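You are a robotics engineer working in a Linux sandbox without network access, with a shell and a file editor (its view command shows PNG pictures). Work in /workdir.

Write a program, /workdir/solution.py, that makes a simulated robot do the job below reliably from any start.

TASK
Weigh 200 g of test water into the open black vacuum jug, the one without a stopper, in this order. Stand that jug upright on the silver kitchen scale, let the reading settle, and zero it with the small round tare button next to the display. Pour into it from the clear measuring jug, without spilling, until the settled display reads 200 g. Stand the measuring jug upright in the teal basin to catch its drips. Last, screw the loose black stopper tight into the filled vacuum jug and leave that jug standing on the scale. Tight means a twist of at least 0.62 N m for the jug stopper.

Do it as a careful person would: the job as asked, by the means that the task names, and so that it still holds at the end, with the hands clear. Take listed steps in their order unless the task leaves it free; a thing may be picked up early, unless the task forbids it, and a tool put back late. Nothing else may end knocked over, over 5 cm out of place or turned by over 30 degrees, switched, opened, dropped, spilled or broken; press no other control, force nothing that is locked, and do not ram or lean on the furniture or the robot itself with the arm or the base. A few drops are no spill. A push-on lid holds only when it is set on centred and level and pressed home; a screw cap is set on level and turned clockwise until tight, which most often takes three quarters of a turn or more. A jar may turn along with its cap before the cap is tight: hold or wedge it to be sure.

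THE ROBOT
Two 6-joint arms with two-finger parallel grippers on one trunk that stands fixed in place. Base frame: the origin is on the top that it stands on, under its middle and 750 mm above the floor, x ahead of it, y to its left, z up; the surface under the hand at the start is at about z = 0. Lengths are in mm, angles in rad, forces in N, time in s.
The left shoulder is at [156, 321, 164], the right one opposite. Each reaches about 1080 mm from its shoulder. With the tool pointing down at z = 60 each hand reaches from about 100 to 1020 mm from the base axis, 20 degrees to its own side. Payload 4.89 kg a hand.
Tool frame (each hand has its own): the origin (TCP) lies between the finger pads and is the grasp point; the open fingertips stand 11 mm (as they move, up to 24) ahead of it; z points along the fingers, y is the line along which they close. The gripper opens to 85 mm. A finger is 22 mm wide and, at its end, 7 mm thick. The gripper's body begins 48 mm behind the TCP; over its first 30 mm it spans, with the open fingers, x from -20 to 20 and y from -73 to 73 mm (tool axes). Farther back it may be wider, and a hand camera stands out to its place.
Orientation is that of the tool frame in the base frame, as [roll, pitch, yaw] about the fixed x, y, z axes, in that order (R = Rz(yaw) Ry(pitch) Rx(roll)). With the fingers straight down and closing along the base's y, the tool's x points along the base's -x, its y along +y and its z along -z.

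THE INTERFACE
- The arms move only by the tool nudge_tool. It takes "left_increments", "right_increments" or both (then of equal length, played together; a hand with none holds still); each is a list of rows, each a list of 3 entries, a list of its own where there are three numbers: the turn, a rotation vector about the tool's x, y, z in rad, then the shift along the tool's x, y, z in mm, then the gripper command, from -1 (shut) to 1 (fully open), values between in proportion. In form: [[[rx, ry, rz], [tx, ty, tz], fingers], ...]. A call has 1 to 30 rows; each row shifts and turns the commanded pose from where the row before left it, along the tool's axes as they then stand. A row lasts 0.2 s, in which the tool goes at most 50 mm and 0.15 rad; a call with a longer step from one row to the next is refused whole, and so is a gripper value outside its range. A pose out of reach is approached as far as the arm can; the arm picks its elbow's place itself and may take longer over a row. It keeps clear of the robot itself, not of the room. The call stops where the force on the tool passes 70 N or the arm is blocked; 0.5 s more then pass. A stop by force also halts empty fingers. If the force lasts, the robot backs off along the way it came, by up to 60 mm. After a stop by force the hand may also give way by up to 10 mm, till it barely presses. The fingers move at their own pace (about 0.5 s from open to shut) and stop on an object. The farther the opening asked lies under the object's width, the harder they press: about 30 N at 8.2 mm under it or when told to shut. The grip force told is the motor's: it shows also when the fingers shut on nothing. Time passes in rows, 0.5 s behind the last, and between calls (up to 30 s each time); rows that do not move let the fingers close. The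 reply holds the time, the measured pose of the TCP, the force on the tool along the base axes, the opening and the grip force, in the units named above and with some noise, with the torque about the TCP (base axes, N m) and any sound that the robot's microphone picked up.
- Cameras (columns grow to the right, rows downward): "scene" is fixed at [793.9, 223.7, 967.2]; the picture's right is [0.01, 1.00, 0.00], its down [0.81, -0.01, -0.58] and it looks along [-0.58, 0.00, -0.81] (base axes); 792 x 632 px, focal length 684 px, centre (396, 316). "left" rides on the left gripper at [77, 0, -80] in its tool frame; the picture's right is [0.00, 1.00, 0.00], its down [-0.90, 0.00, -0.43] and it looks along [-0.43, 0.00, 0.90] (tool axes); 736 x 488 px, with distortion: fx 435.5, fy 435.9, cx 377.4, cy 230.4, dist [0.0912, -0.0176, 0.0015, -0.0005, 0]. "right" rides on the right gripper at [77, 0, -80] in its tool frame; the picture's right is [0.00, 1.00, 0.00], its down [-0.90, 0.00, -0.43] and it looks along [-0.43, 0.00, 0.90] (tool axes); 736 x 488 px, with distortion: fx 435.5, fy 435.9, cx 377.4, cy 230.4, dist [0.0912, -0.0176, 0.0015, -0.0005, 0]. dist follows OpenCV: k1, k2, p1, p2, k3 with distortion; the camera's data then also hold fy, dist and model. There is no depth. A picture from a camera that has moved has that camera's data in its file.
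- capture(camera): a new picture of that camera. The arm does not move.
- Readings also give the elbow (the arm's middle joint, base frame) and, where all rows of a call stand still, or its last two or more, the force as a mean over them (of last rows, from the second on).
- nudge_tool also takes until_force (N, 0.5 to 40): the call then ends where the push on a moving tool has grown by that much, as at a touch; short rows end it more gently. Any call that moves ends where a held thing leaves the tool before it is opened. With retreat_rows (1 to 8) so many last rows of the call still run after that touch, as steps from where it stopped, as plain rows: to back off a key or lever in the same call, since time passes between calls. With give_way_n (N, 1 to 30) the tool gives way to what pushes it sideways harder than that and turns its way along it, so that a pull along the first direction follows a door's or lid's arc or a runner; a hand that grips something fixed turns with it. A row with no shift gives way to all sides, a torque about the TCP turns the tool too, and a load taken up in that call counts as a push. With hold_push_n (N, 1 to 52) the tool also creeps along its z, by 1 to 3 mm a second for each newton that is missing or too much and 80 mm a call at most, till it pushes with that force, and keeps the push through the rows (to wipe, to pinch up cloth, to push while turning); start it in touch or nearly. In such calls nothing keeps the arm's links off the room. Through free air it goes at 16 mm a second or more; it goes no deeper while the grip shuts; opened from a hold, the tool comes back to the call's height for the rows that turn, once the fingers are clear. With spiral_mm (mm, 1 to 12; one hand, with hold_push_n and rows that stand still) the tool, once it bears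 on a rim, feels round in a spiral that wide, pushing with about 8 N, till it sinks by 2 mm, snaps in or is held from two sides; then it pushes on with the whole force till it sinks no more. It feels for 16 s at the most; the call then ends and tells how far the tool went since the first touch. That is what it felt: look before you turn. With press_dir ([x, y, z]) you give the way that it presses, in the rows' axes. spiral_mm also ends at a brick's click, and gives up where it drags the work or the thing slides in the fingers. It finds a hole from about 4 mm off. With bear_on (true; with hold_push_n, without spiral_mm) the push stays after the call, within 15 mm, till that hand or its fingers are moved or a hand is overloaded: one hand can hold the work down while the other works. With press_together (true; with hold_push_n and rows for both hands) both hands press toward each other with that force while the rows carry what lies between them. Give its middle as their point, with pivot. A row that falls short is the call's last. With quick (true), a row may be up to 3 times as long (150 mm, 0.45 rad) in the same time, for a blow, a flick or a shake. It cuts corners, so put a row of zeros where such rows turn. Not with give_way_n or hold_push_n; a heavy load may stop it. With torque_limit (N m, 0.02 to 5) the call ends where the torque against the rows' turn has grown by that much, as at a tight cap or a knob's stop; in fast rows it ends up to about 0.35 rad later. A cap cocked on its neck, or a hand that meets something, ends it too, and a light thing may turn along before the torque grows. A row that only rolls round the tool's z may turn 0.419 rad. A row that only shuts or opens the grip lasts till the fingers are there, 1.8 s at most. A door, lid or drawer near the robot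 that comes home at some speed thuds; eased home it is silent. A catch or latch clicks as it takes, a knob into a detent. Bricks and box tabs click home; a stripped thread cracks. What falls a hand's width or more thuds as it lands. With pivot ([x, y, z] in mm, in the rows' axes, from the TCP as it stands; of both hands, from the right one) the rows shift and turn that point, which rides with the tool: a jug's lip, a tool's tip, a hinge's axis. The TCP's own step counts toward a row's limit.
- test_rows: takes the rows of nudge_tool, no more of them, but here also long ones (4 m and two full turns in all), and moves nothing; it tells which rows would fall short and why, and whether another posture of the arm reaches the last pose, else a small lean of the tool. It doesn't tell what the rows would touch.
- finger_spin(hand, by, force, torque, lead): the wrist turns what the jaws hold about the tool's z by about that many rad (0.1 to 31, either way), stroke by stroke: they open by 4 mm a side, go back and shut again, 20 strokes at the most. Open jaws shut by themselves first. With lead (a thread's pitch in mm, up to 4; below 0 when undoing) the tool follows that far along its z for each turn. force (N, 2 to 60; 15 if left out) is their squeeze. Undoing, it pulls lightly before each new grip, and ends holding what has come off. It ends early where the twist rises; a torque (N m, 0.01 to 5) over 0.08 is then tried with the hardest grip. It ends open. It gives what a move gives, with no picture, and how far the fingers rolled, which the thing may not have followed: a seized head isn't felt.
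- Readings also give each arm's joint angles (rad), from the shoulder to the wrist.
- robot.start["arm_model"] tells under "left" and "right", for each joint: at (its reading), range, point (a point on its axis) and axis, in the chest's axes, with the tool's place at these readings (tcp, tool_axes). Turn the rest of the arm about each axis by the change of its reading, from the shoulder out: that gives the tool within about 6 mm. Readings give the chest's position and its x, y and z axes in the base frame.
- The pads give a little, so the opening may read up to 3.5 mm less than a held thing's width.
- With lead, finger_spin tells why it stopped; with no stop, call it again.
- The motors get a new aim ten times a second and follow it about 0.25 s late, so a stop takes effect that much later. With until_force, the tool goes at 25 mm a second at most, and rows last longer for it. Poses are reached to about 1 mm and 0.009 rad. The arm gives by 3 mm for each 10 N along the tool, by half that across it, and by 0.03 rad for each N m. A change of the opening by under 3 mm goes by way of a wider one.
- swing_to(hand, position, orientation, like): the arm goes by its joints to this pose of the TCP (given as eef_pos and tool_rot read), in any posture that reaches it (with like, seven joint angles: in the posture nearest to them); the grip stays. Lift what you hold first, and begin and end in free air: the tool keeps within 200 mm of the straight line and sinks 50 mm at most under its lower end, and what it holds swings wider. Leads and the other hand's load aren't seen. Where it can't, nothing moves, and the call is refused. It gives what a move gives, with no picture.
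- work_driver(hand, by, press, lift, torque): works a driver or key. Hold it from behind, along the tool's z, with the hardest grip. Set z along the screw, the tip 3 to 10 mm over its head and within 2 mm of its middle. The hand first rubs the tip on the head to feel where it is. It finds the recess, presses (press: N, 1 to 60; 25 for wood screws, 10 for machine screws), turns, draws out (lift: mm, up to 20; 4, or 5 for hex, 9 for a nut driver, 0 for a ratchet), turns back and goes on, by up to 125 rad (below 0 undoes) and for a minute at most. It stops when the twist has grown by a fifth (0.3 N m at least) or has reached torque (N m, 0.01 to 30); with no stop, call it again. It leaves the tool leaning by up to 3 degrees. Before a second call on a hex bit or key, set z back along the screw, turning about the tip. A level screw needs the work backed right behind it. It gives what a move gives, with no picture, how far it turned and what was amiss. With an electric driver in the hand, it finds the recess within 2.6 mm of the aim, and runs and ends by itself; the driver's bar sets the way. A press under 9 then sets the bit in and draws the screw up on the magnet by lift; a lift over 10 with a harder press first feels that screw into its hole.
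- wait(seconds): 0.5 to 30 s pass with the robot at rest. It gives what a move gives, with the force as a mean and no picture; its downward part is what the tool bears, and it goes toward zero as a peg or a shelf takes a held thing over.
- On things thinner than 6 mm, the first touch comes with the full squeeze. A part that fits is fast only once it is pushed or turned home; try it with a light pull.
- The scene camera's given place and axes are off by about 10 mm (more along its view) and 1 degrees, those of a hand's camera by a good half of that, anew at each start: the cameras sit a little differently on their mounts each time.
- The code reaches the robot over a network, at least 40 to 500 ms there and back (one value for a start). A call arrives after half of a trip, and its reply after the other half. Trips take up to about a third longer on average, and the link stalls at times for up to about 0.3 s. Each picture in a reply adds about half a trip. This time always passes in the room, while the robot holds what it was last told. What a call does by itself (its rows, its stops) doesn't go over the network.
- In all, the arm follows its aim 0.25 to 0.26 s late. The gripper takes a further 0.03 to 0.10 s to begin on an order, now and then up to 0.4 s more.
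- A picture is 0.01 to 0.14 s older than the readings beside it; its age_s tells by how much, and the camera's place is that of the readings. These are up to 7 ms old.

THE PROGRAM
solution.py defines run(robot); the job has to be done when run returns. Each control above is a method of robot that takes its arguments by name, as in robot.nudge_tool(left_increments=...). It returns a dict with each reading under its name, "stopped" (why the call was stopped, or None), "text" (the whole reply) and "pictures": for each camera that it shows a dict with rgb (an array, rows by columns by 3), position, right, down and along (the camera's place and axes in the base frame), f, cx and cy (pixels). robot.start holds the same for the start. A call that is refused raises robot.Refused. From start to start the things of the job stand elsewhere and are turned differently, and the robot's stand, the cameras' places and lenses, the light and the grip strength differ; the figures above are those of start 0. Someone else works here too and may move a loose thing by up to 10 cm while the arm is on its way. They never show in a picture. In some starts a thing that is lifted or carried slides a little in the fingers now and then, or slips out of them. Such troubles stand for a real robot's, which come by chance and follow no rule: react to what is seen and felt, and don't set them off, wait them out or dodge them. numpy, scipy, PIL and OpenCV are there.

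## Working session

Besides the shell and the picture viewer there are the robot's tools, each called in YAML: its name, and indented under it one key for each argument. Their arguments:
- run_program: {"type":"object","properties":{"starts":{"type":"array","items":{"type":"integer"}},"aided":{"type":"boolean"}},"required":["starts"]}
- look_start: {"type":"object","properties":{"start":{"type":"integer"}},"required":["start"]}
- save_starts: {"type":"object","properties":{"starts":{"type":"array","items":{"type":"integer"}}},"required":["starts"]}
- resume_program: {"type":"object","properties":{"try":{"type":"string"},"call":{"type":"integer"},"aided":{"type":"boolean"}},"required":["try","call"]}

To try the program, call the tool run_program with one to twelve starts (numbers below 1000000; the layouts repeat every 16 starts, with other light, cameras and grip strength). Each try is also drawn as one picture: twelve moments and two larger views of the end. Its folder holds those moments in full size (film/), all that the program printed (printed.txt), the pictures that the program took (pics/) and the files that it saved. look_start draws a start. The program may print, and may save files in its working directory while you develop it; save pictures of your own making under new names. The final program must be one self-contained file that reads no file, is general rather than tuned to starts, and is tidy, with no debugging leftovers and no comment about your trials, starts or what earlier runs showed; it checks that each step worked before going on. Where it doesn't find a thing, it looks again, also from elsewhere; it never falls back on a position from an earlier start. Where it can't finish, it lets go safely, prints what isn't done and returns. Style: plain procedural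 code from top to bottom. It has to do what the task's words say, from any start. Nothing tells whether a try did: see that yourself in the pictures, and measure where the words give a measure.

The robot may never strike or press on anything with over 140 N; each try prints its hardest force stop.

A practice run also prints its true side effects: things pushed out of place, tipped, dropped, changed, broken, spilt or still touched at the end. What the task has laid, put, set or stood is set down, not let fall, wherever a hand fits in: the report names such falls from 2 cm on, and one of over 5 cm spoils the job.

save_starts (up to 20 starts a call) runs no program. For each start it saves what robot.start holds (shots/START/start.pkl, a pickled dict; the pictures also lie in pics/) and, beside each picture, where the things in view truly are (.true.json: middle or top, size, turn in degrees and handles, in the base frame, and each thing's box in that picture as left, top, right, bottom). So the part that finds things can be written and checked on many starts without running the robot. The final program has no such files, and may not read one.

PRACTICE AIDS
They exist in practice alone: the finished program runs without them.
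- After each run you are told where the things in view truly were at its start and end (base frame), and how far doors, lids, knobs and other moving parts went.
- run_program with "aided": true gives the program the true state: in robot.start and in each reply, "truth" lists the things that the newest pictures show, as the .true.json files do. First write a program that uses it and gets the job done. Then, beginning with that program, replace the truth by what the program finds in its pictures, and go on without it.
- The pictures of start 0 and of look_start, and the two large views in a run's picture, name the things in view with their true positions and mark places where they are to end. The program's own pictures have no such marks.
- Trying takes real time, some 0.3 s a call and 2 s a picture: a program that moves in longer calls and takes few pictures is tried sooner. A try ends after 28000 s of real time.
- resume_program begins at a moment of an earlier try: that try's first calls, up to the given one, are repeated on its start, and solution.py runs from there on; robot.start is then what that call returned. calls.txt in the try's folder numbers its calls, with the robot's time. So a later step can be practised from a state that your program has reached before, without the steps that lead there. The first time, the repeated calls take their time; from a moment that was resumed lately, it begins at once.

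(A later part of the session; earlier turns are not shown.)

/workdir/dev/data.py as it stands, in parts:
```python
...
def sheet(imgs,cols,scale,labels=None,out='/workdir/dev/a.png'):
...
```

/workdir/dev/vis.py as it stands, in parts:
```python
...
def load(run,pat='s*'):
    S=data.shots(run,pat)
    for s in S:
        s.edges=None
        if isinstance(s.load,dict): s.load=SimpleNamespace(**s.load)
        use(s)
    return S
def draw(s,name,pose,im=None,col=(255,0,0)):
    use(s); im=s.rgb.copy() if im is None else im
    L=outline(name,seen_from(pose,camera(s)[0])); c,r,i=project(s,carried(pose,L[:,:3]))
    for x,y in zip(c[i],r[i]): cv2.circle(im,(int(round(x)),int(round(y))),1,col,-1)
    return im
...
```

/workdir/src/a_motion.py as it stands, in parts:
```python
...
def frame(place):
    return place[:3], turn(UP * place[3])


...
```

```bash
cd /workdir; sed -n 165,200p src/a_motion.py; cat dev/hook_log.py; cat dev/vis.py; cat dev/build.sh; ls runs | tail -30; ls dev
```

```text
    return carried(frame(place), points)


def tool_axes(camera_side, lean=0.0, lean_to=0.0):
    """Fingers down, the camera towards one heading and the wrist leaning towards another."""
    return turn(heading(lean_to + pi / 2) * lean) @ turn(UP * camera_side) @ np.diag([1.0, -1.0, -1.0])


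def backed_off(pose, distance):
    return pose[0] - distance * pose[1][:, 2], pose[1]


def raised(pose, height):
    return pose[0] + height * UP, pose[1]


def along_line(corners, step):
    """Evenly spaced points on a line through the corners."""
    corners = np.asarray(corners, float)
    length = np.r_[0, np.cumsum(np.linalg.norm(np.diff(corners, axis=0), axis=1))]
    marks = np.linspace(0, length[-1], int(length[-1] / step) + 2)
    return np.stack([np.interp(marks, length, column) for column in corners.T], axis=1)


def ring(radius, height, step):
    angles = np.linspace(-pi, pi, int(2 * pi * radius / step) + 3, endpoint=False)
    return np.stack([radius * cos(angles), radius * sin(angles), np.full(len(angles), height)], axis=1)


def block(low, high, step=12):
    grid = np.meshgrid(*[np.linspace(a, b, int((b - a) / step) + 2) for a, b in zip(low, high)])
    return np.stack(grid, axis=-1).reshape(-1, 3)


@cache
def surface(name, step=12):


# ======== DEV HOOK (logging only; perception is the real one) ========
import sys, os, pickle, re, traceback, time as _time
DEBUG = True
bot.ocr = []; bot.q = (0, 0, (np.zeros(3), np.eye(3)))
sys.stdout = open("log.txt", "w", buffering=1)
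np.set_printoptions(precision=2, suppress=True, linewidth=200)
TRUE = {}
def true_place(name):
    key = {'jug': 'vacuum jug', 'measure': 'measuring jug', 'basin': 'plastic basin', 'stopper': 'jug stopper', 'scale': 'kitchen scale tare button', 'stack': 'jug base'}[name]
    t = TRUE.get(key)
    if name == 'basin' and 'basin' in TRUE: return np.r_[TRUE['basin']['top'][:2], 0, 0]
    if t is None: return None
    c = np.array(t['centre'], float); a = radians(t.get('yaw', 0)); z = t.get('foot_top_z', [0])[0]
    if name == 'jug': return np.r_[(c+19*heading(a))[:2], z, wrap(a+pi)]
    if name == 'measure': return np.r_[(c-15*heading(a))[:2], z, a]
    if name == 'scale': return np.r_[c[:2], 0, radians(TRUE.get('kitchen scale pan', TRUE.get('kitchen scale', {'yaw': -90}))['yaw']+90)]
    return np.r_[c[:2], z if name == 'stopper' else 0, 0]
def say(*a): print('%d %.0fs' % (bot.robot.n, bot.reply['time']), *a)
def who(k=2):
    f = sys._getframe(k); L = []
    while f and len(L) < 3 and f.f_code.co_name not in ('run', '<module>'):
        if not f.f_code.co_name.startswith(('w_', '<')): L.append(f.f_code.co_name)
        f = f.f_back
    return '<'.join(L)
class Spy:
    def __init__(s, robot): s.r = robot; s.start = robot.start; s.Refused = robot.Refused; s.note(robot.start); s.n = 0
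    def note(s, r):
        for t in r.get('truth', []): TRUE[t['name']] = t
        s.last = r.get('truth', [])
        return r
    def __getattr__(s, k):
        def w_call(**kw):
            s.n += 1
            r = s.note(getattr(s.r, k)(**kw))
            if r.get('stopped') and 'as much as was asked' not in r['stopped']: say('   STOP', who(), r['stopped'][:300])
            h = [l for l in r.get('text', '').split('\n') if l.startswith('heard')]
            if h: say('   ', h, who())
            return r
        return w_call
def wrapped(name):
    def deco(f):
        old = globals()[name]
        def w_f(*a, **k): return f(old, *a, **k)
        f.__code__ = f.__code__.replace(co_name='w_'+name); globals()[name] = w_f
    return deco
@wrapped('look')
def _(old, hand, *a):
    shot = old(hand, *a)
    d = dict(vars(shot)); d.update(v2=True, truth=dict(TRUE), seen=[t['name'] for t in bot.robot.last], places={n: true_place(n) for n in WORDS}, believed=dict(bot.places),
        mount=bot.mount[hand], correction=bot.correction[hand], rgb=cv2.imencode('.png', shot.rgb)[1], load=shot.load and dict(vars(shot.load)), tilt=getattr(bot, 'tilt', 0))
    w = who().split('<'); f = sys._getframe(2); nm = f.f_locals.get('name', '')
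    pickle.dump(d, open('s%03d_%s_%s.pkl' % (bot.robot.n, hand[0], '_'.join([w[0], nm] if nm else w[:2])), 'wb'))
    return shot
@wrapped('calibrate')
def _(old, hand, shots):
    old(hand, shots); say('calib', hand, len(shots), bot.correction[hand][0], 500*turn_vector(bot.correction[hand][1]))
@wrapped('best_place')
def _(old, name, shots, reach=None):
    p, q = old(name, shots, reach); t = true_place(name); e = ''
    if t is not None:
        e = p-t; e[3] = np.degrees(wrap(e[3])) if name in ('jug', 'measure', 'scale') else 0; e = 'err %s' % np.round(e, 1)
    say('place', name, who(), len(shots), reach, np.round(np.r_[p[:3], np.degrees(p[3])], 1), 'q %.2f' % q, e, 'LOW' if q < GOOD_FIT[name] else '')
    return p, q
@wrapped('check_load')
def _(old, hand, *a):
    c = old(hand, *a); l = bot.load[hand]; P = compose(measured(hand), l.pose); t = TRUE.get(WORDS[l.name] if l.name == 'measure' else 'jug stopper'); e = ''
    if t: e = 'err %s tilt %.1f true %s' % (np.round(carried(P, (15, 0, 72.5) if l.name == 'measure' else (0, 0, 16.5))-t['centre'], 1), np.degrees(np.arccos(min(1, P[1][2, 2]))), t['tilt'])
    say('load', l.name, who(), 'change %.1f' % c, 'q %.2f' % bot.q[0], np.round(bot.q[2][0], 1), '%.1f' % np.degrees(turn_vector(bot.q[2][1])[1]), 'w', width(hand), e)
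    return c
@wrapped('grams_shown')
def _(old):
    g = old(); say('grams', g, 'tilt %.2f' % getattr(bot, 'tilt', 0), 'real %.2f' % (np.degrees(np.arccos(min(1, compose(measured('right'), bot.load['right'].pose)[1][2, 2]))) if bot.load['right'] else 0), 'ocr', np.round(bot.ocr[-1][1:], 2) if bot.ocr else '')
    return g
@wrapped('set_fingers')
def _(old, hand, o):
    w = old(hand, o)
    if o == SHUT: say('shut', hand, who(), w, reading(hand, 'force'))
    return w
@wrapped('weight')
def _(old, hand):
    w = old(hand); say('weight', hand, w); return w
@wrapped('feel')
def _(old, hand, pose, *a):
    r = old(hand, pose, *a)
    if r: say('touch', hand, who(), measured(hand)[0], 'short by', measured(hand)[0]-pose[0], reading(hand, 'force'))
    return r
@wrapped('trim')
def _(old, hand, pose, *a):
    n, e0 = bot.robot.n, measured(hand)[0]-bot.aim[hand][0]; old(hand, pose, *a)
    if TRIMLOG: say('trim', who(), bot.robot.n-n, e0, measured(hand)[0]-pose[0])
@wrapped('follow')
def _(old, hand, poses, **k):
    r = old(hand, poses, **k)
    if np.linalg.norm(measured(hand)[0]-bot.aim[hand][0]) > 8 or (r and 'as much as was asked' not in r): say('   OFF', who(), len(poses), measured(hand)[0], bot.aim[hand][0], joint_angles(hand), [l for l in bot.reply.get('text', '').split('\n') if not l.startswith(('left_', 'right_', 'chest', 'time', 'truth'))][:4])
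    if 'torque_limit' in k: say('turn q7 %.2f' % joint_angles(hand)[6], measured(hand)[0]-in_mouth(0, 0)[:3]-STOPPER_GRIP*UP, reading(hand, 'force'), reading(hand, 'torque'), 'R', reading('right', 'force'), reading('right', 'torque'), 'lim %.2f' % k['torque_limit'])
    return r
@wrapped('roomiest')
def _(old, options, rate, enough=15.0, least=-4.0):
    seen = []
    def w_r(o):
        seen.append(rate(o)); return seen[-1]
    try: return old(options, w_r, enough, least)
    finally:
        if max(seen) < enough or len(seen) > 14: say('   room', who(), len(seen), '%.0f' % max(seen))
TRIMLOG = False
@wrapped('run')
def _(old, robot):
    try: old(Spy(robot))
    except Exception: traceback.print_exc(file=sys.stdout)
    say('end')
import sys; sys.path.insert(0,'/workdir/dev')
from data import *
import data,time
DEBUG=False
exec(open('/workdir/src/a_motion.py').read()); exec(open('/workdir/src/b_vision.py').read())
np.set_printoptions(precision=2,suppress=True,linewidth=200)
bot.correction={}; bot.mount={}; bot.places={}
def use(s):
    bot.correction[s.hand]=s.correction; bot.mount[s.hand]=s.mount; bot.places=dict(s.believed); return s
def load(run,pat='s*'):
    S=data.shots(run,pat)
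    for s in S:
        s.edges=None
        if isinstance(s.load,dict): s.load=SimpleNamespace(**s.load)
        use(s)
    return S
def draw(s,name,pose,im=None,col=(255,0,0)):
    use(s); im=s.rgb.copy() if im is None else im
    L=outline(name,seen_from(pose,camera(s)[0])); c,r,i=project(s,carried(pose,L[:,:3]))
    for x,y in zip(c[i],r[i]): cv2.circle(im,(int(round(x)),int(round(y))),1,col,-1)
    return im
def err(p,t,name):
    d=p-t; d[3]=np.degrees(wrap(d[3])) if name in('jug','measure','scale') else 0; return d[[0,1,3]]
def true_measure(s):
    """true pose of the measuring jug from truth (tilt toward the lip assumed)"""
    t=s.truth['measuring jug']; c=np.array(t['centre'],float); h=np.array(t['handles'][0],float)
    yaw=radians(t['yaw']); R=turn(UP*yaw)@turn([0,-radians(t['tilt']),0])
    return c-R@np.array([15,0,72.5]),R
#!/bin/bash
cd /workdir; cat src/a_motion.py src/b_vision.py src/c_job.py "$@" > solution.py; python3 -c "import ast;ast.parse(open('solution.py').read())"
004_start0
005_start0
006_start0
007_start0
008_start0
008_start2
009_start0
009_start2
010_start11
010_start14
011_start11
011_start6
012_start6
013_start6
014_start16
014_start17
014_start19
014_start21
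014_start24
014_start30
015_start30
016_start30
017_start16
017_start17
017_start19
017_start21
017_start24
017_start28
017_start30
017_start31
a.png
b.png
build.sh
data.py
exp1.py
exp2.py
exp3.py
exp4.py
exp5.py
exp6.py
exp7.py
exp8.py
exp9.py
fake.py
fakeall.sh
fit_self.py
fit_shoulder.py
hook_log.py
hook_truth.py
layouts.py
lib.py
moves.py
ocr.pk
ocr_data.py
ocr_make.py
plan_hold.py
plan_tare.py
rect.py
scenes0.png
scenes1.png
scenes2.png
scenes3.png
sheet.py
src_old_1
src_old_2
sub.py
t_cal.py
t_chance.py
t_find.py
t_load.py
t_local.py
t_ocr.py
t_rings.py
vis.py
why.py
```

```bash
cd /workdir; head -60 runs/017_start16/log.txt | cut -c1-330; echo ------; head -70 runs/017_start21/log.txt | cut -c1-330
```

```text
16 36s calib right 4 [-8.81 -4.6   9.61] [-0.75  0.6   0.72]
30 65s calib left 4 [ 6.23 -1.38  7.25] [-4.77  1.33 -1.65]
30 65s place jug locate<survey 8 None [326.7 396.2   0.    2.8] q 0.48 err [-0.3  0.5  0.   1.8] 
30 65s place measure locate<survey 8 None [419.3 -72.1   0.  -89.9] q 0.45 err [-0.7  0.9  0.   0.1] 
30 65s place basin locate<survey 8 None [459.6 157.1   0.    0. ] q 0.78 err [-0.4  0.1  0.   0. ] 
30 65s place stopper locate<survey 8 None [249.3  17.5   0.    0. ] q 0.52  
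30 65s place stack locate<survey 8 None [ 240.5 -122.7    0.     0. ] q 0.60 err [0.5 0.3 0.  0. ] 
30 65s place scale locate<survey 8 None [172.3 124.8   0.   -0. ] q 0.71 err [-0.7 -0.2  0.  -0. ] 
37 91s place scale locate<find<stand_jug_on_scale 2 130.0 [172.1 124.6   0.   -0.1] q 0.76 err [-0.9 -0.4  0.  -0.1] 
43 100s place jug locate<find<stand_jug_on_scale 2 130.0 [326.8 395.9   0.    2.5] q 0.45 err [-0.2  0.2  0.   1.5] 
47 114s place jug locate<confirm<stand_jug_on_scale 1 15.0 [328.  396.1   0.    1. ] q 0.39 err [1.  0.4 0.  0. ] 
53 123s shut left grip<stand_jug_on_scale 78.1 [-1.6 -1.6  2.9]
54 123s    STOP follow<go<move stopped in row 5 (left hand): the held thing left the tool; the commanded pose is now the measured one
54 125s    OFF go<move<stand_jug_on_scale 5 [328.3 394.2 230.8] [328.3 394.2 230.8] [-0.53 -0.84  0.    2.41  1.75  1.47 -0.5 ] ["left joints allow a turn about the tool's z of: [2.443, -3.491]", 'stopped in row 5 (left hand): the held thing left the tool; the commanded pose is now the measured one']
Trying to stand the vacuum jug on the scale: the left arm was stopped on its way (stopped in row 5 (left hand): the held thing left the tool; the commanded pose is now the measured one).
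69 153s place scale locate<find<stand_jug_on_scale 2 130.0 [172.2 124.6   0.   -0.1] q 0.76 err [-0.8 -0.4  0.  -0.1] 
75 162s place jug locate<find<stand_jug_on_scale 2 130.0 [327.6 391.1   0.    2.4] q 0.45 err [0.6 0.4 0.  1.4] 
79 176s place jug locate<confirm<stand_jug_on_scale 1 15.0 [328.4 390.7   0.    0.9] q 0.39 err [ 1.4  0.1  0.  -0.1] 
90 189s shut left grip<stand_jug_on_scale 77.9 [-3.   0.8  2.5]
92 193s weight left 4.52
95 198s place scale locate<confirm<stand_jug_on_scale 1 15.0 [171.5 125.1   0.   -0.6] q 0.46 err [-1.5  0.1  0.  -0.6] 
100 204s touch left set_down<stand_jug_on_scale [262.4 179.9 219.9] short by [ 0.08  0.5  19.4 ] [-0.4 -0.8 -2.7]
104 208s place jug locate<confirm<stand_jug_on_scale 1 15.0 [261.1 179.   18.    1.8] q 0.41 err [ 1.1 -0.6  0.   0.8] 
108 218s place scale locate<face_display<zero_scale 1 130.0 [172.6 125.6   0.   -0.6] q 0.38 err [-0.4  0.6  0.  -0.6] LOW
Trying to zero the scale: the scale is not in sight.
118 234s place scale locate<face_display<zero_scale 1 130.0 [172.9 125.7   0.   -0.7] q 0.35 err [-0.1  0.7  0.  -0.7] LOW
Trying to zero the scale: the scale is not in sight.
128 250s place scale locate<face_display<zero_scale 1 130.0 [172.7 125.4   0.   -0.7] q 0.45 err [-0.3  0.4  0.  -0.7] 
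129 250s grams 464 tilt 0.00 real 0.00 ocr [0.96 0.97 0.13]
131 251s grams 464 tilt 0.00 real 0.00 ocr [0.96 0.97 0.13]
133 253s grams 464 tilt 0.00 real 0.00 ocr [0.97 0.97 0.13]
134 255s shut left zero_scale 0.3 [ 0.7 -0.5 -0.4]
134 255s    room zero_scale 41 18
138 262s place scale locate<confirm<zero_scale 1 15.0 [172.6 124.9   0.   -0.5] q 0.63 err [-0.4 -0.1  0.  -0.5] 
145 271s     ['heard: click'] follow<feel<zero_scale
145 273s touch left zero_scale [172.1 124.2  44.3] short by [-1.92 -1.52  8.81] [-0.3 -0.1  2.3]
150 282s place scale locate<face_display<zero_scale 1 130.0 [172.5 125.3   0.   -0.5] q 0.40 err [-0.5  0.3  0.  -0.5] LOW
Trying to zero the scale: the scale is not in sight.
160 298s place scale locate<face_display<zero_scale 1 130.0 [172.1 125.2   0.   -0.4] q 0.44 err [-0.9  0.2  0.  -0.4] LOW
Trying to zero the scale: the scale is not in sight.
Not done: zero the scale; pour 200 g of water; stand the measuring jug in the basin; set the stopper into the vacuum jug; screw the stopper tight.
166 307s end
------
16 43s calib right 4 [ 1.58  1.36 14.15] [-0.4   0.12  3.73]
30 81s calib left 4 [ 5.58 -2.67 -4.9 ] [ 2.14  2.05 -3.58]
30 81s place jug locate<survey 8 None [ 261.7  339.     0.  -142.9] q 0.41 err [-0.1  1.   0.  -1.9] 
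30 81s place measure locate<survey 8 None [ 427.8 -194.4    0.   110.9] q 0.45 err [-1.6 -0.4  0.  -0.1] 
30 81s place basin locate<survey 8 None [459.6  49.3   0.    0. ] q 0.82 err [-0.4  0.3  0.   0. ] 
30 81s place stopper locate<survey 8 None [249.3 -90.8   0.    0. ] q 0.54 err [-0.7  0.2  0.   0. ] 
30 81s place stack locate<survey 8 None [ 239.8 -231.8    0.     0. ] q 0.60 err [-0.2 -0.8  0.   0. ] 
30 81s place scale locate<survey 8 None [172.4  17.    0.   -0. ] q 0.74 err [-0.6  0.   0.  -0. ] 
37 112s place scale locate<find<stand_jug_on_scale 2 130.0 [172.3  17.7   0.   -0.1] q 0.77 err [-0.7  0.7  0.  -0.1] 
37 112s    room travel<try_travel<find 12 -42
40 119s    room travel<try_travel<find 12 -86
43 124s place jug locate<find<stand_jug_on_scale 2 130.0 [ 261.9  339.4    0.  -142.5] q 0.44 err [ 0.1  1.4  0.  -1.5] 
48 149s place jug locate<confirm<stand_jug_on_scale 1 15.0 [ 262.   338.5    0.  -142. ] q 0.41 err [ 0.2  0.6  0.  -1. ] 
54 161s shut left grip<stand_jug_on_scale 78.0 [-0.9  1.8  5. ]
56 166s weight left 4.4
57 166s    STOP follow<go<stand_jug_on_scale stopped in row 14 (left hand): the held thing left the tool; the commanded pose is now the measured one
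57 170s    OFF go<stand_jug_on_scale 31 [263.  244.9 230.2] [263.  244.9 230.2] [ 0.39 -0.54  0.    2.25  1.64  1.77 -1.21] ["left joints allow a turn about the tool's z of: [1.745, -4.189]", 'stopped in row 14 (left hand): the held thing left the tool; the commanded pose is now the measured one']
Trying to stand the vacuum jug on the scale: the left arm was stopped on its way (stopped in row 14 (left hand): the held thing left the tool; the commanded pose is now the measured one).
72 207s place scale locate<find<stand_jug_on_scale 2 130.0 [172.2  17.6   0.   -0.1] q 0.77 err [-0.8  0.6  0.  -0.1] 
72 207s    room travel<try_travel<find 12 -37
75 214s    room travel<try_travel<find 12 -81
78 220s place jug locate<find<stand_jug_on_scale 2 130.0 [ 263.7  298.3    0.  -116.5] q 0.42 err [-0.2  0.5  0.   1.5] 
83 245s place jug locate<confirm<stand_jug_on_scale 1 15.0 [ 264.4  297.6    0.  -117.7] q 0.41 err [ 0.5 -0.2  0.   0.3] 
91 259s shut left grip<stand_jug_on_scale 78.1 [ 0.  -2.1  2.5]
93 264s weight left 4.42
94 264s    STOP follow<go<stand_jug_on_scale stopped in row 15 (left hand): the held thing left the tool; the commanded pose is now the measured one
94 268s    OFF go<stand_jug_on_scale 26 [263.2 181.8 230.2] [263.2 181.8 230.2] [ 0.42 -0.5   0.    2.23  1.73  1.57 -0.57] ["left joints allow a turn about the tool's z of: [2.443, -3.491]", 'stopped in row 15 (left hand): the held thing left the tool; the commanded pose is now the measured one']
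Trying to stand the vacuum jug on the scale: the left arm was stopped on its way (stopped in row 15 (left hand): the held thing left the tool; the commanded pose is now the measured one).
109 304s place scale locate<find<stand_jug_on_scale 2 130.0 [172.   17.5   0.   -0.1] q 0.77 err [-1.   0.5  0.  -0.1] 
115 316s place jug locate<find<stand_jug_on_scale 2 130.0 [269.9 237.6   0.  -84.2] q 0.41 err [0.2 0.7 0.  1.8] 
119 336s place jug locate<confirm<stand_jug_on_scale 1 15.0 [270.4 237.    0.  -86.3] q 0.39 err [ 0.7  0.   0.  -0.3] 
125 348s shut left grip<stand_jug_on_scale 78.2 [-2.1 -1.8  3.5]
127 353s weight left 4.69
130 359s place scale locate<confirm<stand_jug_on_scale 1 15.0 [172.7  15.4   0.    0.1] q 0.48 err [-0.3 -1.6  0.   0.1] 
135 368s touch left set_down<stand_jug_on_scale [262.8  71.7 219.1] short by [ 0.72 -0.6  18.6 ] [-0.2 -0.5 -2. ]
139 374s place jug locate<confirm<stand_jug_on_scale 1 15.0 [262.5  72.4  18.    0.4] q 0.43 err [-0.5  1.8  0.  -0.6] 
143 387s place scale locate<face_display<zero_scale 1 130.0 [171.9  17.9   0.   -0.2] q 0.55 err [-1.1  0.9  0.  -0.2] 
144 387s grams 464 tilt 0.00 real 0.00 ocr [0.97 0.97 0.12]
146 391s grams 464 tilt 0.00 real 0.00 ocr [0.97 0.97 0.12]
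148 394s grams 464 tilt 0.00 real 0.00 ocr [0.97 0.97 0.12]
149 397s shut left zero_scale 0.1 [1.  0.5 0. ]
149 397s    room zero_scale 43 16
153 408s place scale locate<confirm<zero_scale 1 15.0 [172.2  18.2   0.   -0.4] q 0.60 err [-0.8  1.2  0.  -0.4] 
166 428s     ['heard: click'] follow<feel<zero_scale
166 431s touch left zero_scale [171.6  18.   44.5] short by [-1.99 -0.99  9.01] [-0.2  0.5  2.5]
171 444s place scale locate<face_display<zero_scale 1 130.0 [171.8  18.1   0.   -0.3] q 0.58 err [-1.2  1.1  0.  -0.3] 
172 444s grams 0 tilt 0.00 real 0.00 ocr [0.97 0.97 0.16]
174 448s grams 0 tilt 0.00 real 0.00 ocr [0.97 0.97 0.17]
176 451s grams 0 tilt 0.00 real 0.00 ocr [0.97 0.97 0.17]
184 469s place measure locate<find<find_measure 2 130.0 [ 428.  -194.2    0.   111. ] q 0.55 err [-1.4 -0.2  0.   0. ] 
187 477s place scale locate<face_display<pour 1 130.0 [171.8  17.8   0.   -0.2] q 0.58 err [-1.2  0.8  0.  -0.2] 
188 477s grams 0 tilt 0.00 real 0.00 ocr [0.97 0.96 0.16]
190 481s grams 0 tilt 0.00 real 0.00 ocr [0.97 0.96 0.16]
192 484s grams 0 tilt 0.00 real 0.00 ocr [0.97 0.97 0.16]
195 491s place measure locate<confirm<take_measure 1 15.0 [ 427.9 -193.6    0.   111.5] q 0.47 err [-1.4  0.4  0.   0.5] 
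202 504s place measure locate<confirm<take_measure 1 15.0 [ 428.3 -194.2    0.   110.4] q 0.49 err [-1.  -0.2  0.  -0.6] 
205 511s shut right grip<take_measure<pour 21.0 [-1.3  4.5  3.5]
207 516s weight right 5.29
209 517s load measure take_measure<pour change 4.9 q 0.58 [ 0.5 -0.2  2.7] 1.3 w 21.0 err [ 0.8 -1.3  1. ] tilt 1.0 true 0
215 542s load measure pour change 24.6 q 0.61 [-1.8 -1.2  4.6] -7.0 w 21.6 err [-1.3  0.9 -2. ] tilt 26.9 true 28
217 546s place scale locate<confirm<pour 1 15.0 [171.9  17.8   0.   -0.2] q 0.57 err [-1.1  0.8  0.  -0.2] 
219 549s place jug locate<confirm<pour 1 15.0 [263.5  70.5  18.   -0.4] q 0.43 err [ 0.5 -0.2  0.  -1.4] 
229 567s load measure re_aim<dose<pour change 0.5 q 0.60 [-0.1  0.1  0.2] 0.2 w 21.6 err [-1.2  0.3 -2.1] tilt 47.2 true 49
232 574s grams 0 tilt 49.50 real 49.53 ocr [0.97 0.96 0.17]
233 574s load measure re_aim<dose<pour change 1.7 q 0.60 [ 0.4  0.7 -0.8] 0.3 w 21.6 err [-1.7  0.1 -2.1] tilt 49.5 true 51
236 581s grams 0 tilt 52.00 real 52.00 ocr [0.97 0.97 0.17]
237 581s load measure re_aim<dose<pour change 2.6 q 0.59 [ 1.2  0.9 -1.8] -0.3 w 21.6 err [-0.9  0.3 -0.8] tilt 52.3 true 53
240 587s grams 0 tilt 48.00 real 48.13 ocr [0.97 0.97 0.16]
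241 587s load measure re_aim<dose<pour change 0.9 q 0.61 [-0.4  0.1  0.3] 0.4 w 21.6 err [-0.7  1.1 -1.2] tilt 48.1 true 49
244 595s grams 0 tilt 50.50 real 50.42 ocr [0.97 0.97 0.16]
```

```bash
cd /workdir; ls runs/017_start16 | head -30; sed -n 44,62p runs/017_start16/calls.txt | cut -c1-400; grep -h "shut left grip<stand" runs/01[47]_*/log.txt; cat runs/017_start16/printed.txt | head -30 | cut -c1-500
```

```text
calls.txt
film
film.png
log.txt
pics
printed.txt
s005_r_overview_survey.pkl
s008_r_overview_survey.pkl
s011_r_overview_survey.pkl
s015_r_overview_survey.pkl
s019_l_overview_survey.pkl
s022_l_overview_survey.pkl
s025_l_overview_survey.pkl
s029_l_overview_survey.pkl
s034_l_find_scale.pkl
s037_l_find_scale.pkl
s040_l_find_jug.pkl
s043_l_find_jug.pkl
s047_l_confirm_jug.pkl
s066_l_find_scale.pkl
s069_l_find_scale.pkl
s072_l_find_jug.pkl
s075_l_find_jug.pkl
s079_l_confirm_jug.pkl
s095_r_confirm_scale.pkl
s104_l_confirm_jug.pkl
s108_l_face_display_zero_scale.pkl
s118_l_face_display_zero_scale.pkl
s128_l_face_display_zero_scale.pkl
s129_l_grams_shown_settled_grams.pkl
44 107.9 s nudge_tool
45 112.6 s nudge_tool
46 113.9 s wait
47 113.9 s capture
48 115.3 s wait
49 116.2 s nudge_tool
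50 117.2 s wait
51 119.8 s nudge_tool
52 120.9 s wait
53 122.6 s nudge_tool
54 125.1 s nudge_tool
55 126.1 s wait
56 127.1 s nudge_tool
57 133.5 s nudge_tool
58 134.6 s wait
59 136.0 s nudge_tool
60 137.6 s nudge_tool
61 139.1 s nudge_tool
62 142.7 s nudge_tool
56 126s shut left grip<stand_jug_on_scale 77.8 [-0.5 -2.7  2.8]
99 196s shut left grip<stand_jug_on_scale 78.2 [-1.1 -2.   2.8]
147 270s shut left grip<stand_jug_on_scale 77.9 [-0.7 -2.5  3.6]
195 343s shut left grip<stand_jug_on_scale 78.0 [ 0.4 -1.6  2. ]
54 133s shut left grip<stand_jug_on_scale 78.1 [-2.1 -0.6  3.1]
96 214s shut left grip<stand_jug_on_scale 78.0 [ 3.7  1.7 -0.5]
138 286s shut left grip<stand_jug_on_scale 78.1 [ 1.1 -0.7 -0.3]
55 140s shut left grip<stand_jug_on_scale 78.2 [-2.3 -0.4  3.5]
97 227s shut left grip<stand_jug_on_scale 78.2 [-1.4  1.2  3.3]
139 313s shut left grip<stand_jug_on_scale 78.1 [-1.9 -0.3  3. ]
183 401s shut left grip<stand_jug_on_scale 77.8 [0.6 0.3 0.4]
53 155s shut left grip<stand_jug_on_scale 78.0 [-2.   1.5  2.4]
54 135s shut left grip<stand_jug_on_scale 78.1 [-0.5 -0.1  0.4]
101 225s shut left grip<stand_jug_on_scale 78.1 [-1.7 -0.5  3.6]
145 311s shut left grip<stand_jug_on_scale 77.9 [-1.5 -0.4  3.8]
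187 395s shut left grip<stand_jug_on_scale 78.1 [-0.2 -0.1  0.3]
52 121s shut left grip<stand_jug_on_scale 77.9 [-1.  -1.1 -0.4]
93 192s shut left grip<stand_jug_on_scale 78.1 [-0.2  0.5  1.2]
140 267s shut left grip<stand_jug_on_scale 78.7 [-1.8  0.9 -0.1]
181 338s shut left grip<stand_jug_on_scale 78.1 [-2.1 -1.9  2.7]
53 123s shut left grip<stand_jug_on_scale 78.1 [-1.6 -1.6  2.9]
90 189s shut left grip<stand_jug_on_scale 77.9 [-3.   0.8  2.5]
55 133s shut left grip<stand_jug_on_scale 78.1 [-0.5 -3.4  3.3]
56 141s shut left grip<stand_jug_on_scale 78.0 [-0.4  0.6  1. ]
54 161s shut left grip<stand_jug_on_scale 78.0 [-0.9  1.8  5. ]
91 259s shut left grip<stand_jug_on_scale 78.1 [ 0.  -2.1  2.5]
125 348s shut left grip<stand_jug_on_scale 78.2 [-2.1 -1.8  3.5]
56 138s shut left grip<stand_jug_on_scale 77.9 [2.  0.  4.1]
60 151s shut left grip<stand_jug_on_scale 78.1 [-1.7  2.1  2.6]
110 276s shut left grip<stand_jug_on_scale 77.8 [-2.   1.6  2.9]
162 405s shut left grip<stand_jug_on_scale 78.1 [-1.8 -0.6  2.4]
210 530s shut left grip<stand_jug_on_scale 78.4 [-1.8  2.1  6.1]
54 124s shut left grip<stand_jug_on_scale 77.7 [-2.2 -0.2  2.2]
54 144s shut left grip<stand_jug_on_scale 77.7 [-3.3  0.7  5.9]
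```

```bash
cd /workdir; for r in runs/01[47]_*; do echo $r $(grep -h "^[0-9]* [0-9]*s load" $r/log.txt | awk '{for(i=1;i<=NF;i++) if($i=="change" && $(i+1)>6) printf "%s:%s:%s ", $1,$4,$(i+1)}'); done; grep -h "place scale" runs/017_start{19,28,30}/log.txt | grep -v survey | cut -c1-160 | head -60; grep -n -B3 "fell short" runs/017_start30/log.txt | cut -c1-400 | head -30
```

```text
runs/014_start16
runs/014_start17 217:measure:8.6 262:measure:8.0 266:measure:22.9 324:measure:6.1 390:measure:12.1
runs/014_start19
runs/014_start21 133:measure:13.3 193:measure:11.0 199:measure:12.1 256:measure:15.8 312:measure:17.7 318:measure:7.0
runs/014_start24
runs/014_start30 344:measure:13.8 348:measure:10.6 402:measure:6.3
runs/017_start16
runs/017_start17 910:measure:10.8
runs/017_start19
runs/017_start21 215:measure:24.6 253:measure:11.7 359:measure:29.5
runs/017_start24
runs/017_start28
runs/017_start30
runs/017_start31
37 103s place scale locate<find<stand_jug_on_scale 2 130.0 [106.2  -2.9   0.   -0.2] q 0.76 err [-0.8 -0.9  0.  -0.2] 
61 151s place scale locate<confirm<stand_jug_on_scale 1 15.0 [106.3  -2.5   0.    0.1] q 0.42 err [-0.7 -0.5  0.   0.1] LOW
75 176s place scale locate<face_display<zero_scale 1 130.0 [106.1  -2.4   0.   -0.3] q 0.56 err [-0.9 -0.4  0.  -0.3] 
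85 194s place scale locate<confirm<zero_scale 1 15.0 [114.   -2.8   0.   -0.9] q 0.27 err [ 7.  -0.8  0.  -0.9] LOW
97 218s place scale locate<face_display<zero_scale 1 130.0 [106.   -2.7   0.   -0.4] q 0.57 err [-1.  -0.7  0.  -0.4] 
107 236s place scale locate<confirm<zero_scale 1 15.0 [106.6  -3.4   0.   -4.9] q 0.21 err [-0.4 -1.4  0.  -4.9] LOW
119 260s place scale locate<face_display<zero_scale 1 130.0 [106.2  -2.2   0.   -0.4] q 0.57 err [-0.8 -0.2  0.  -0.4] 
129 278s place scale locate<confirm<zero_scale 1 15.0 [107.4  -2.6   0.   -4. ] q 0.23 err [ 0.4 -0.6  0.  -4. ] LOW
141 302s place scale locate<face_display<zero_scale 1 130.0 [106.   -2.5   0.   -0.4] q 0.57 err [-1.  -0.5  0.  -0.4] 
151 320s place scale locate<confirm<zero_scale 1 15.0 [113.1  -2.5   0.   -0.8] q 0.26 err [ 6.1 -0.5  0.  -0.8] LOW
37 102s place scale locate<find<stand_jug_on_scale 2 130.0 [ 98.4 146.7   0.   -0.1] q 0.76 err [-0.6 -1.3  0.  -0.1] 
66 167s place scale locate<confirm<stand_jug_on_scale 1 15.0 [100.  147.5   0.   -0.1] q 0.37 err [ 1.  -0.5  0.  -0.1] LOW
92 233s place scale locate<find<stand_jug_on_scale 2 130.0 [ 98.4 146.6   0.   -0.2] q 0.77 err [-0.6 -1.4  0.  -0.2] 
116 292s place scale locate<confirm<stand_jug_on_scale 1 15.0 [100.  147.8   0.   -0.2] q 0.38 err [ 1.  -0.2  0.  -0.2] LOW
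142 359s place scale locate<find<stand_jug_on_scale 2 130.0 [ 98.6 146.6   0.   -0.2] q 0.77 err [-0.4 -1.4  0.  -0.2] 
168 421s place scale locate<confirm<stand_jug_on_scale 1 15.0 [100.1 147.8   0.   -0.2] q 0.37 err [ 1.1 -0.2  0.  -0.2] LOW
192 486s place scale locate<find<stand_jug_on_scale 2 130.0 [ 98.4 146.5   0.   -0.1] q 0.76 err [-0.6 -1.5  0.  -0.1] 
216 546s place scale locate<confirm<stand_jug_on_scale 1 15.0 [100.7 146.8   0.    0.2] q 0.38 err [ 1.7 -1.2  0.   0.2] LOW
37 91s place scale locate<find<stand_jug_on_scale 2 130.0 [ 144.9 -100.8    0.    -0.2] q 0.74 err [-0.1  1.2  0.  -0.2] 
59 133s place scale locate<confirm<stand_jug_on_scale 1 15.0 [ 143.7 -101.3    0.     0.1] q 0.45 err [-1.3  0.7  0.   0.1] LOW
71 153s place scale locate<face_display<zero_scale 1 130.0 [ 144.9 -100.7    0.    -0.2] q 0.57 err [-0.1  1.3  0.  -0.2] 
88 181s place scale locate<face_display<zero_scale 1 130.0 [ 144.5 -100.6    0.    -0.2] q 0.56 err [-0.5  1.4  0.  -0.2] 
105 208s place scale locate<face_display<zero_scale 1 130.0 [ 144.7 -100.6    0.    -0.3] q 0.57 err [-0.3  1.4  0.  -0.3] 
122 236s place scale locate<face_display<zero_scale 1 130.0 [ 144.9 -100.9    0.    -0.2] q 0.57 err [-0.1  1.1  0.  -0.2] 
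22-77 158s shut left zero_scale 0.0 [0.5 0.1 0.7]
23-77 158s    room zero_scale 60 10
24-77 158s    room travel<zero_scale 14 10
25:Trying to zero the scale: the left arm fell short.
--
30-94 186s shut left zero_scale 0.0 [-0.2 -0.3  0.3]
31-94 186s    room zero_scale 60 10
32-94 186s    room travel<zero_scale 14 10
33:Trying to zero the scale: the left arm fell short.
--
38-111 214s shut left zero_scale 0.2 [0.5 0.3 0.3]
39-111 214s    room zero_scale 60 10
40-111 214s    room travel<zero_scale 14 10
41:Trying to zero the scale: the left arm fell short.
--
46-128 241s shut left zero_scale 0.0 [ 1.1 -0.3  0.5]
47-128 241s    room zero_scale 60 10
48-128 241s    room travel<zero_scale 14 10
49:Trying to zero the scale: the left arm fell short.
```

```bash
cd /workdir; cat dev/data.py; cat dev/fake.py; cat dev/fakeall.sh; ls runs/017_start28 | grep -i scale | head -20; ls runs/017_start19 | grep -i scale | head
```

```text
import pickle,glob,cv2,numpy as np,os
from types import SimpleNamespace
def shot(f):
    d=pickle.load(open(f,'rb')); d['rgb']=cv2.imdecode(d['rgb'],1) if d['rgb'].ndim<3 else d['rgb']; d['file']=f
    return SimpleNamespace(**d)
def shots(run,pat='s*'):
    return [shot(f) for f in sorted(glob.glob(f'/workdir/runs/{run}/{pat}.pkl'))]
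def sheet(imgs,cols,scale,labels=None,out='/workdir/dev/a.png'):
    T=[]
    for k,im in enumerate(imgs):
        if im.ndim==2: im=np.dstack([im]*3)
        im=cv2.resize(np.ascontiguousarray(np.clip(im,0,255).astype(np.uint8)),None,fx=scale,fy=scale,interpolation=cv2.INTER_AREA if scale<1 else cv2.INTER_CUBIC)
        if labels: cv2.putText(im,labels[k],(3,12),0,0.42,(255,255,0),1,cv2.LINE_AA)
        T.append(im)
    h=max(t.shape[0] for t in T); w=max(t.shape[1] for t in T)
    S=np.zeros((h*((len(T)+cols-1)//cols),w*cols,3),np.uint8)
    for k,t in enumerate(T): S[k//cols*h:k//cols*h+t.shape[0],k%cols*w:k%cols*w+t.shape[1]]=t
    cv2.imwrite(out,S[...,::-1])
if __name__=='__main__':
    import sys
    S=[s for a in sys.argv[3:] for s in shots(*a.split('/'))]
    sheet([s.rgb for s in S],int(sys.argv[1]),float(sys.argv[2]),[s.file.split('/')[-2][4:]+' '+os.path.basename(s.file)[:-4] for s in S])
# offline kinematic stand-in: perfect motion and perception, no physics; checks planning on all layouts
import sys, pickle, json, os, time, io, numpy as np
from scipy.spatial.transform import Rotation as Rot
def load(s):
    os.makedirs(f'/tmp/fake_start{s}',exist_ok=True); os.chdir(f'/tmp/fake_start{s}')
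    G={}; out=sys.stdout
    src=''.join(open('/workdir/'+f).read() for f in('src/a_motion.py','src/b_vision.py','src/c_job.py','dev/hook_log.py'))
    exec(compile(src,'sol','exec'),G); G['TRIMLOG']=False
    return G,out
class Fake:
    Refused=RuntimeError
    def __init__(s,G,k):
        s.G=G; d=pickle.load(open(f'/workdir/shots/{k}/start.pkl','rb')); s.start=d; s.r=dict(d); s.r['pictures']={}; s.r['stopped']=None
        T={}
        for c in ['scene','left','right']:
            for t in json.load(open(f'/workdir/shots/{k}/pics/000_{c}.true.json'))['things']: T[t['name']]=t
        b=np.array(T['kitchen scale tare button']['centre'])+[67,52,0]
        T['jug stopper']=dict(name='jug stopper',centre=b+[10,-160,0],foot_top_z=[0,33])
        T['jug base']=dict(name='jug base',centre=b+[0,-300,0])
        s.T=T; d['truth']=list(T.values()); s.pose={h:(np.array(d[h+'_eef_pos']),Rot.from_euler('xyz',d[h+'_tool_rot']).as_matrix()) for h in('left','right')}
        s.turned=0; s.g=0; s.tight={}
    def rep(s,t=0,stop=None):
        s.r['time']+=t+.25
        for h,(p,R) in s.pose.items():
            s.r[h+'_eef_pos']=p.tolist(); s.r[h+'_tool_rot']=Rot.from_matrix(R).as_euler('xyz').tolist(); s.r[h+'_mean force']=[0,0,-5]
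        s.r["truth"]=[]; return dict(s.r,stopped=stop,text="")
    def nudge_tool(s,**kw):
        G=s.G; bot=G['bot']; n=0; st=[]; f=sys._getframe(1)
        while f: st.append(f.f_code.co_name); f=f.f_back
        for h in s.pose:
            for rv,t,g in kw.get(h+'_increments',[]):
                assert np.linalg.norm(t)<=50 and np.linalg.norm(rv)<=0.15,(rv,t); n+=1
                p,R=s.pose[h]; p=p+R@t; R=R@Rot.from_rotvec(rv).as_matrix(); w=42.5*(g+1)
                if w==0: w=s.r[h+'_width'] if 'set_fingers' not in st else 0 if 'zero_scale' in st else 78 if 'stand_jug_on_scale' in st else 71 if 'take_stopper' in st or h=='left' else 21.6
                s.r[h+'_width']=w; L=bot.load[h]
                if 'until_force' in kw and L:
                    floor={'jug':18,'measure':4,'stopper':207}[L.name] if 'clear_hands' not in st else 0
                    if G['compose']((p,R),L.pose)[0][2]<floor-.5: return s.rep(n*.2+.5,'as much as was asked')
                if 'torque_limit' in kw:
                    s.turned+=rv[2]; p=p-[0,0,rv[2]*.64]
                    if s.turned>6.5: return s.rep(n*.2+.5,'torque grew as much as was asked')
                s.pose[h]=(p,R)
                q=G['posture'](h,(p,R),s.r[h+'_joint angles'],False)
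                if q is None or G['posture'](h,(p,R),q) is None: print('UNREACH',h,p,q,st[3:7])
                if q is not None: s.r[h+'_joint angles']=q.tolist(); s.audit(h,q,st)
        return s.rep(n*.2+.5)
    def swing_to(s,hand,position,orientation,like):
        s.pose[hand]=(np.array(position),Rot.from_euler('xyz',orientation).as_matrix()); s.r[hand+'_joint angles']=like; s.audit(hand,np.array(like),['survey']); print('SWING',np.round(position)); return s.rep(2)
    def audit(s,h,q,st):
        G=s.G; bot=G['bot']; B=G['arm_balls'](h,q); L=[l.name for l in bot.load.values() if l]
        step=[x for x in st if x in [f.__name__ for _,f in G['STEPS']]+['clear_hands']][0]
        for n in ('jug','stack','measure'):
            if n in L: continue
            P=G['on_thing'](bot.places.get(n,G['true_place'](n)),G['surface'](n,20))
            d=(np.linalg.norm(B[:,None,:3]-P[None],axis=2).min(1)-B[:,3]); k=(step,h[0],n)
            if d.min()<12 and d.min()<s.tight.get(k,(99,))[0]: s.tight[k]=(round(d.min()),int(d.argmin()))
        d=np.hypot(B[:,0],B[:,1])-B[:,3]-14; k=(step,h[0],'mast')
        if d.min()<12 and d.min()<s.tight.get(k,(99,))[0]: s.tight[k]=(round(d.min()),int(d.argmin()))
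    def wait(s,seconds): return s.rep(seconds)
def stub(G,F,moves={}):
    bot=G['bot']
    def locate(name,shots,reach=None):
        if name not in bot.places: bot.places[name]=G['true_place'](name)+moves.get(name,0)
        if reach==G['FAR'] and len(shots)<2 and 'find' in G['who'](1): print('ONE VIEW',name)
        return True
    def grams():
        if not bot.tare_pressed: return 464
        F.g=max(F.g,int((getattr(bot,'tilt',0)-55)*19)); return F.g
    from types import SimpleNamespace as NS
    G.update(locate=locate,look=lambda h,s=.7:(s and G['wait'](s),NS(hand=h))[1],calibrate=lambda h,s:None,check_load=lambda h,s=0:0,grams_shown=grams)
if __name__=='__main__':
    for k in map(int,sys.argv[1:]):
        G,out=load(k); t=time.time(); F=Fake(G,k); stub(G,F)
        G['run'](F); sys.stdout=out
        import re
        L=[re.sub(r'^\d+ \d+s +','',l.strip()) if ' end' not in l else l.strip() for l in open('log.txt') if not re.search(r's (shut|touch|weight|turn)',l)]
        print('==',k,'%.0fs'%(time.time()-t),' | '.join(L).replace('room ','').replace('travel<try_travel','tt'),'TIGHT',F.tight,flush=True)
cd /workdir; (python3 dev/fake.py 0 1 2 3 4 5 6 7 > /tmp/f1.txt 2>&1 &  python3 dev/fake.py 8 9 10 11 12 13 14 15 > /tmp/f2.txt 2>&1; wait); cat /tmp/f1.txt /tmp/f2.txt | cut -c1-620
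s034_l_find_scale.pkl
s037_l_find_scale.pkl
s066_r_confirm_scale.pkl
s089_l_find_scale.pkl
s092_l_find_scale.pkl
s116_r_confirm_scale.pkl
s139_l_find_scale.pkl
s142_l_find_scale.pkl
s168_r_confirm_scale.pkl
s189_l_find_scale.pkl
s192_l_find_scale.pkl
s216_r_confirm_scale.pkl
s034_l_find_scale.pkl
s037_l_find_scale.pkl
s061_r_confirm_scale.pkl
s075_l_face_display_zero_scale.pkl
s085_l_confirm_scale.pkl
s097_l_face_display_zero_scale.pkl
s107_l_confirm_scale.pkl
s119_l_face_display_zero_scale.pkl
s129_l_confirm_scale.pkl
s141_l_face_display_zero_scale.pkl
```

```bash
cd /workdir; cat > /tmp/v.py <<'E'
exec(open('/workdir/dev/vis.py').read())
S=[load(*a.split('/'))[0] for a in ['017_start16/s108*','017_start28/s066*','017_start19/s085*','017_start19/s061*']]
sheet([draw(s,'scale',frame(s.places['scale'])) for s in S],2,0.95,[s.file[-40:] for s in S])
E
python3 /tmp/v.py
```

```text
(no output)
```

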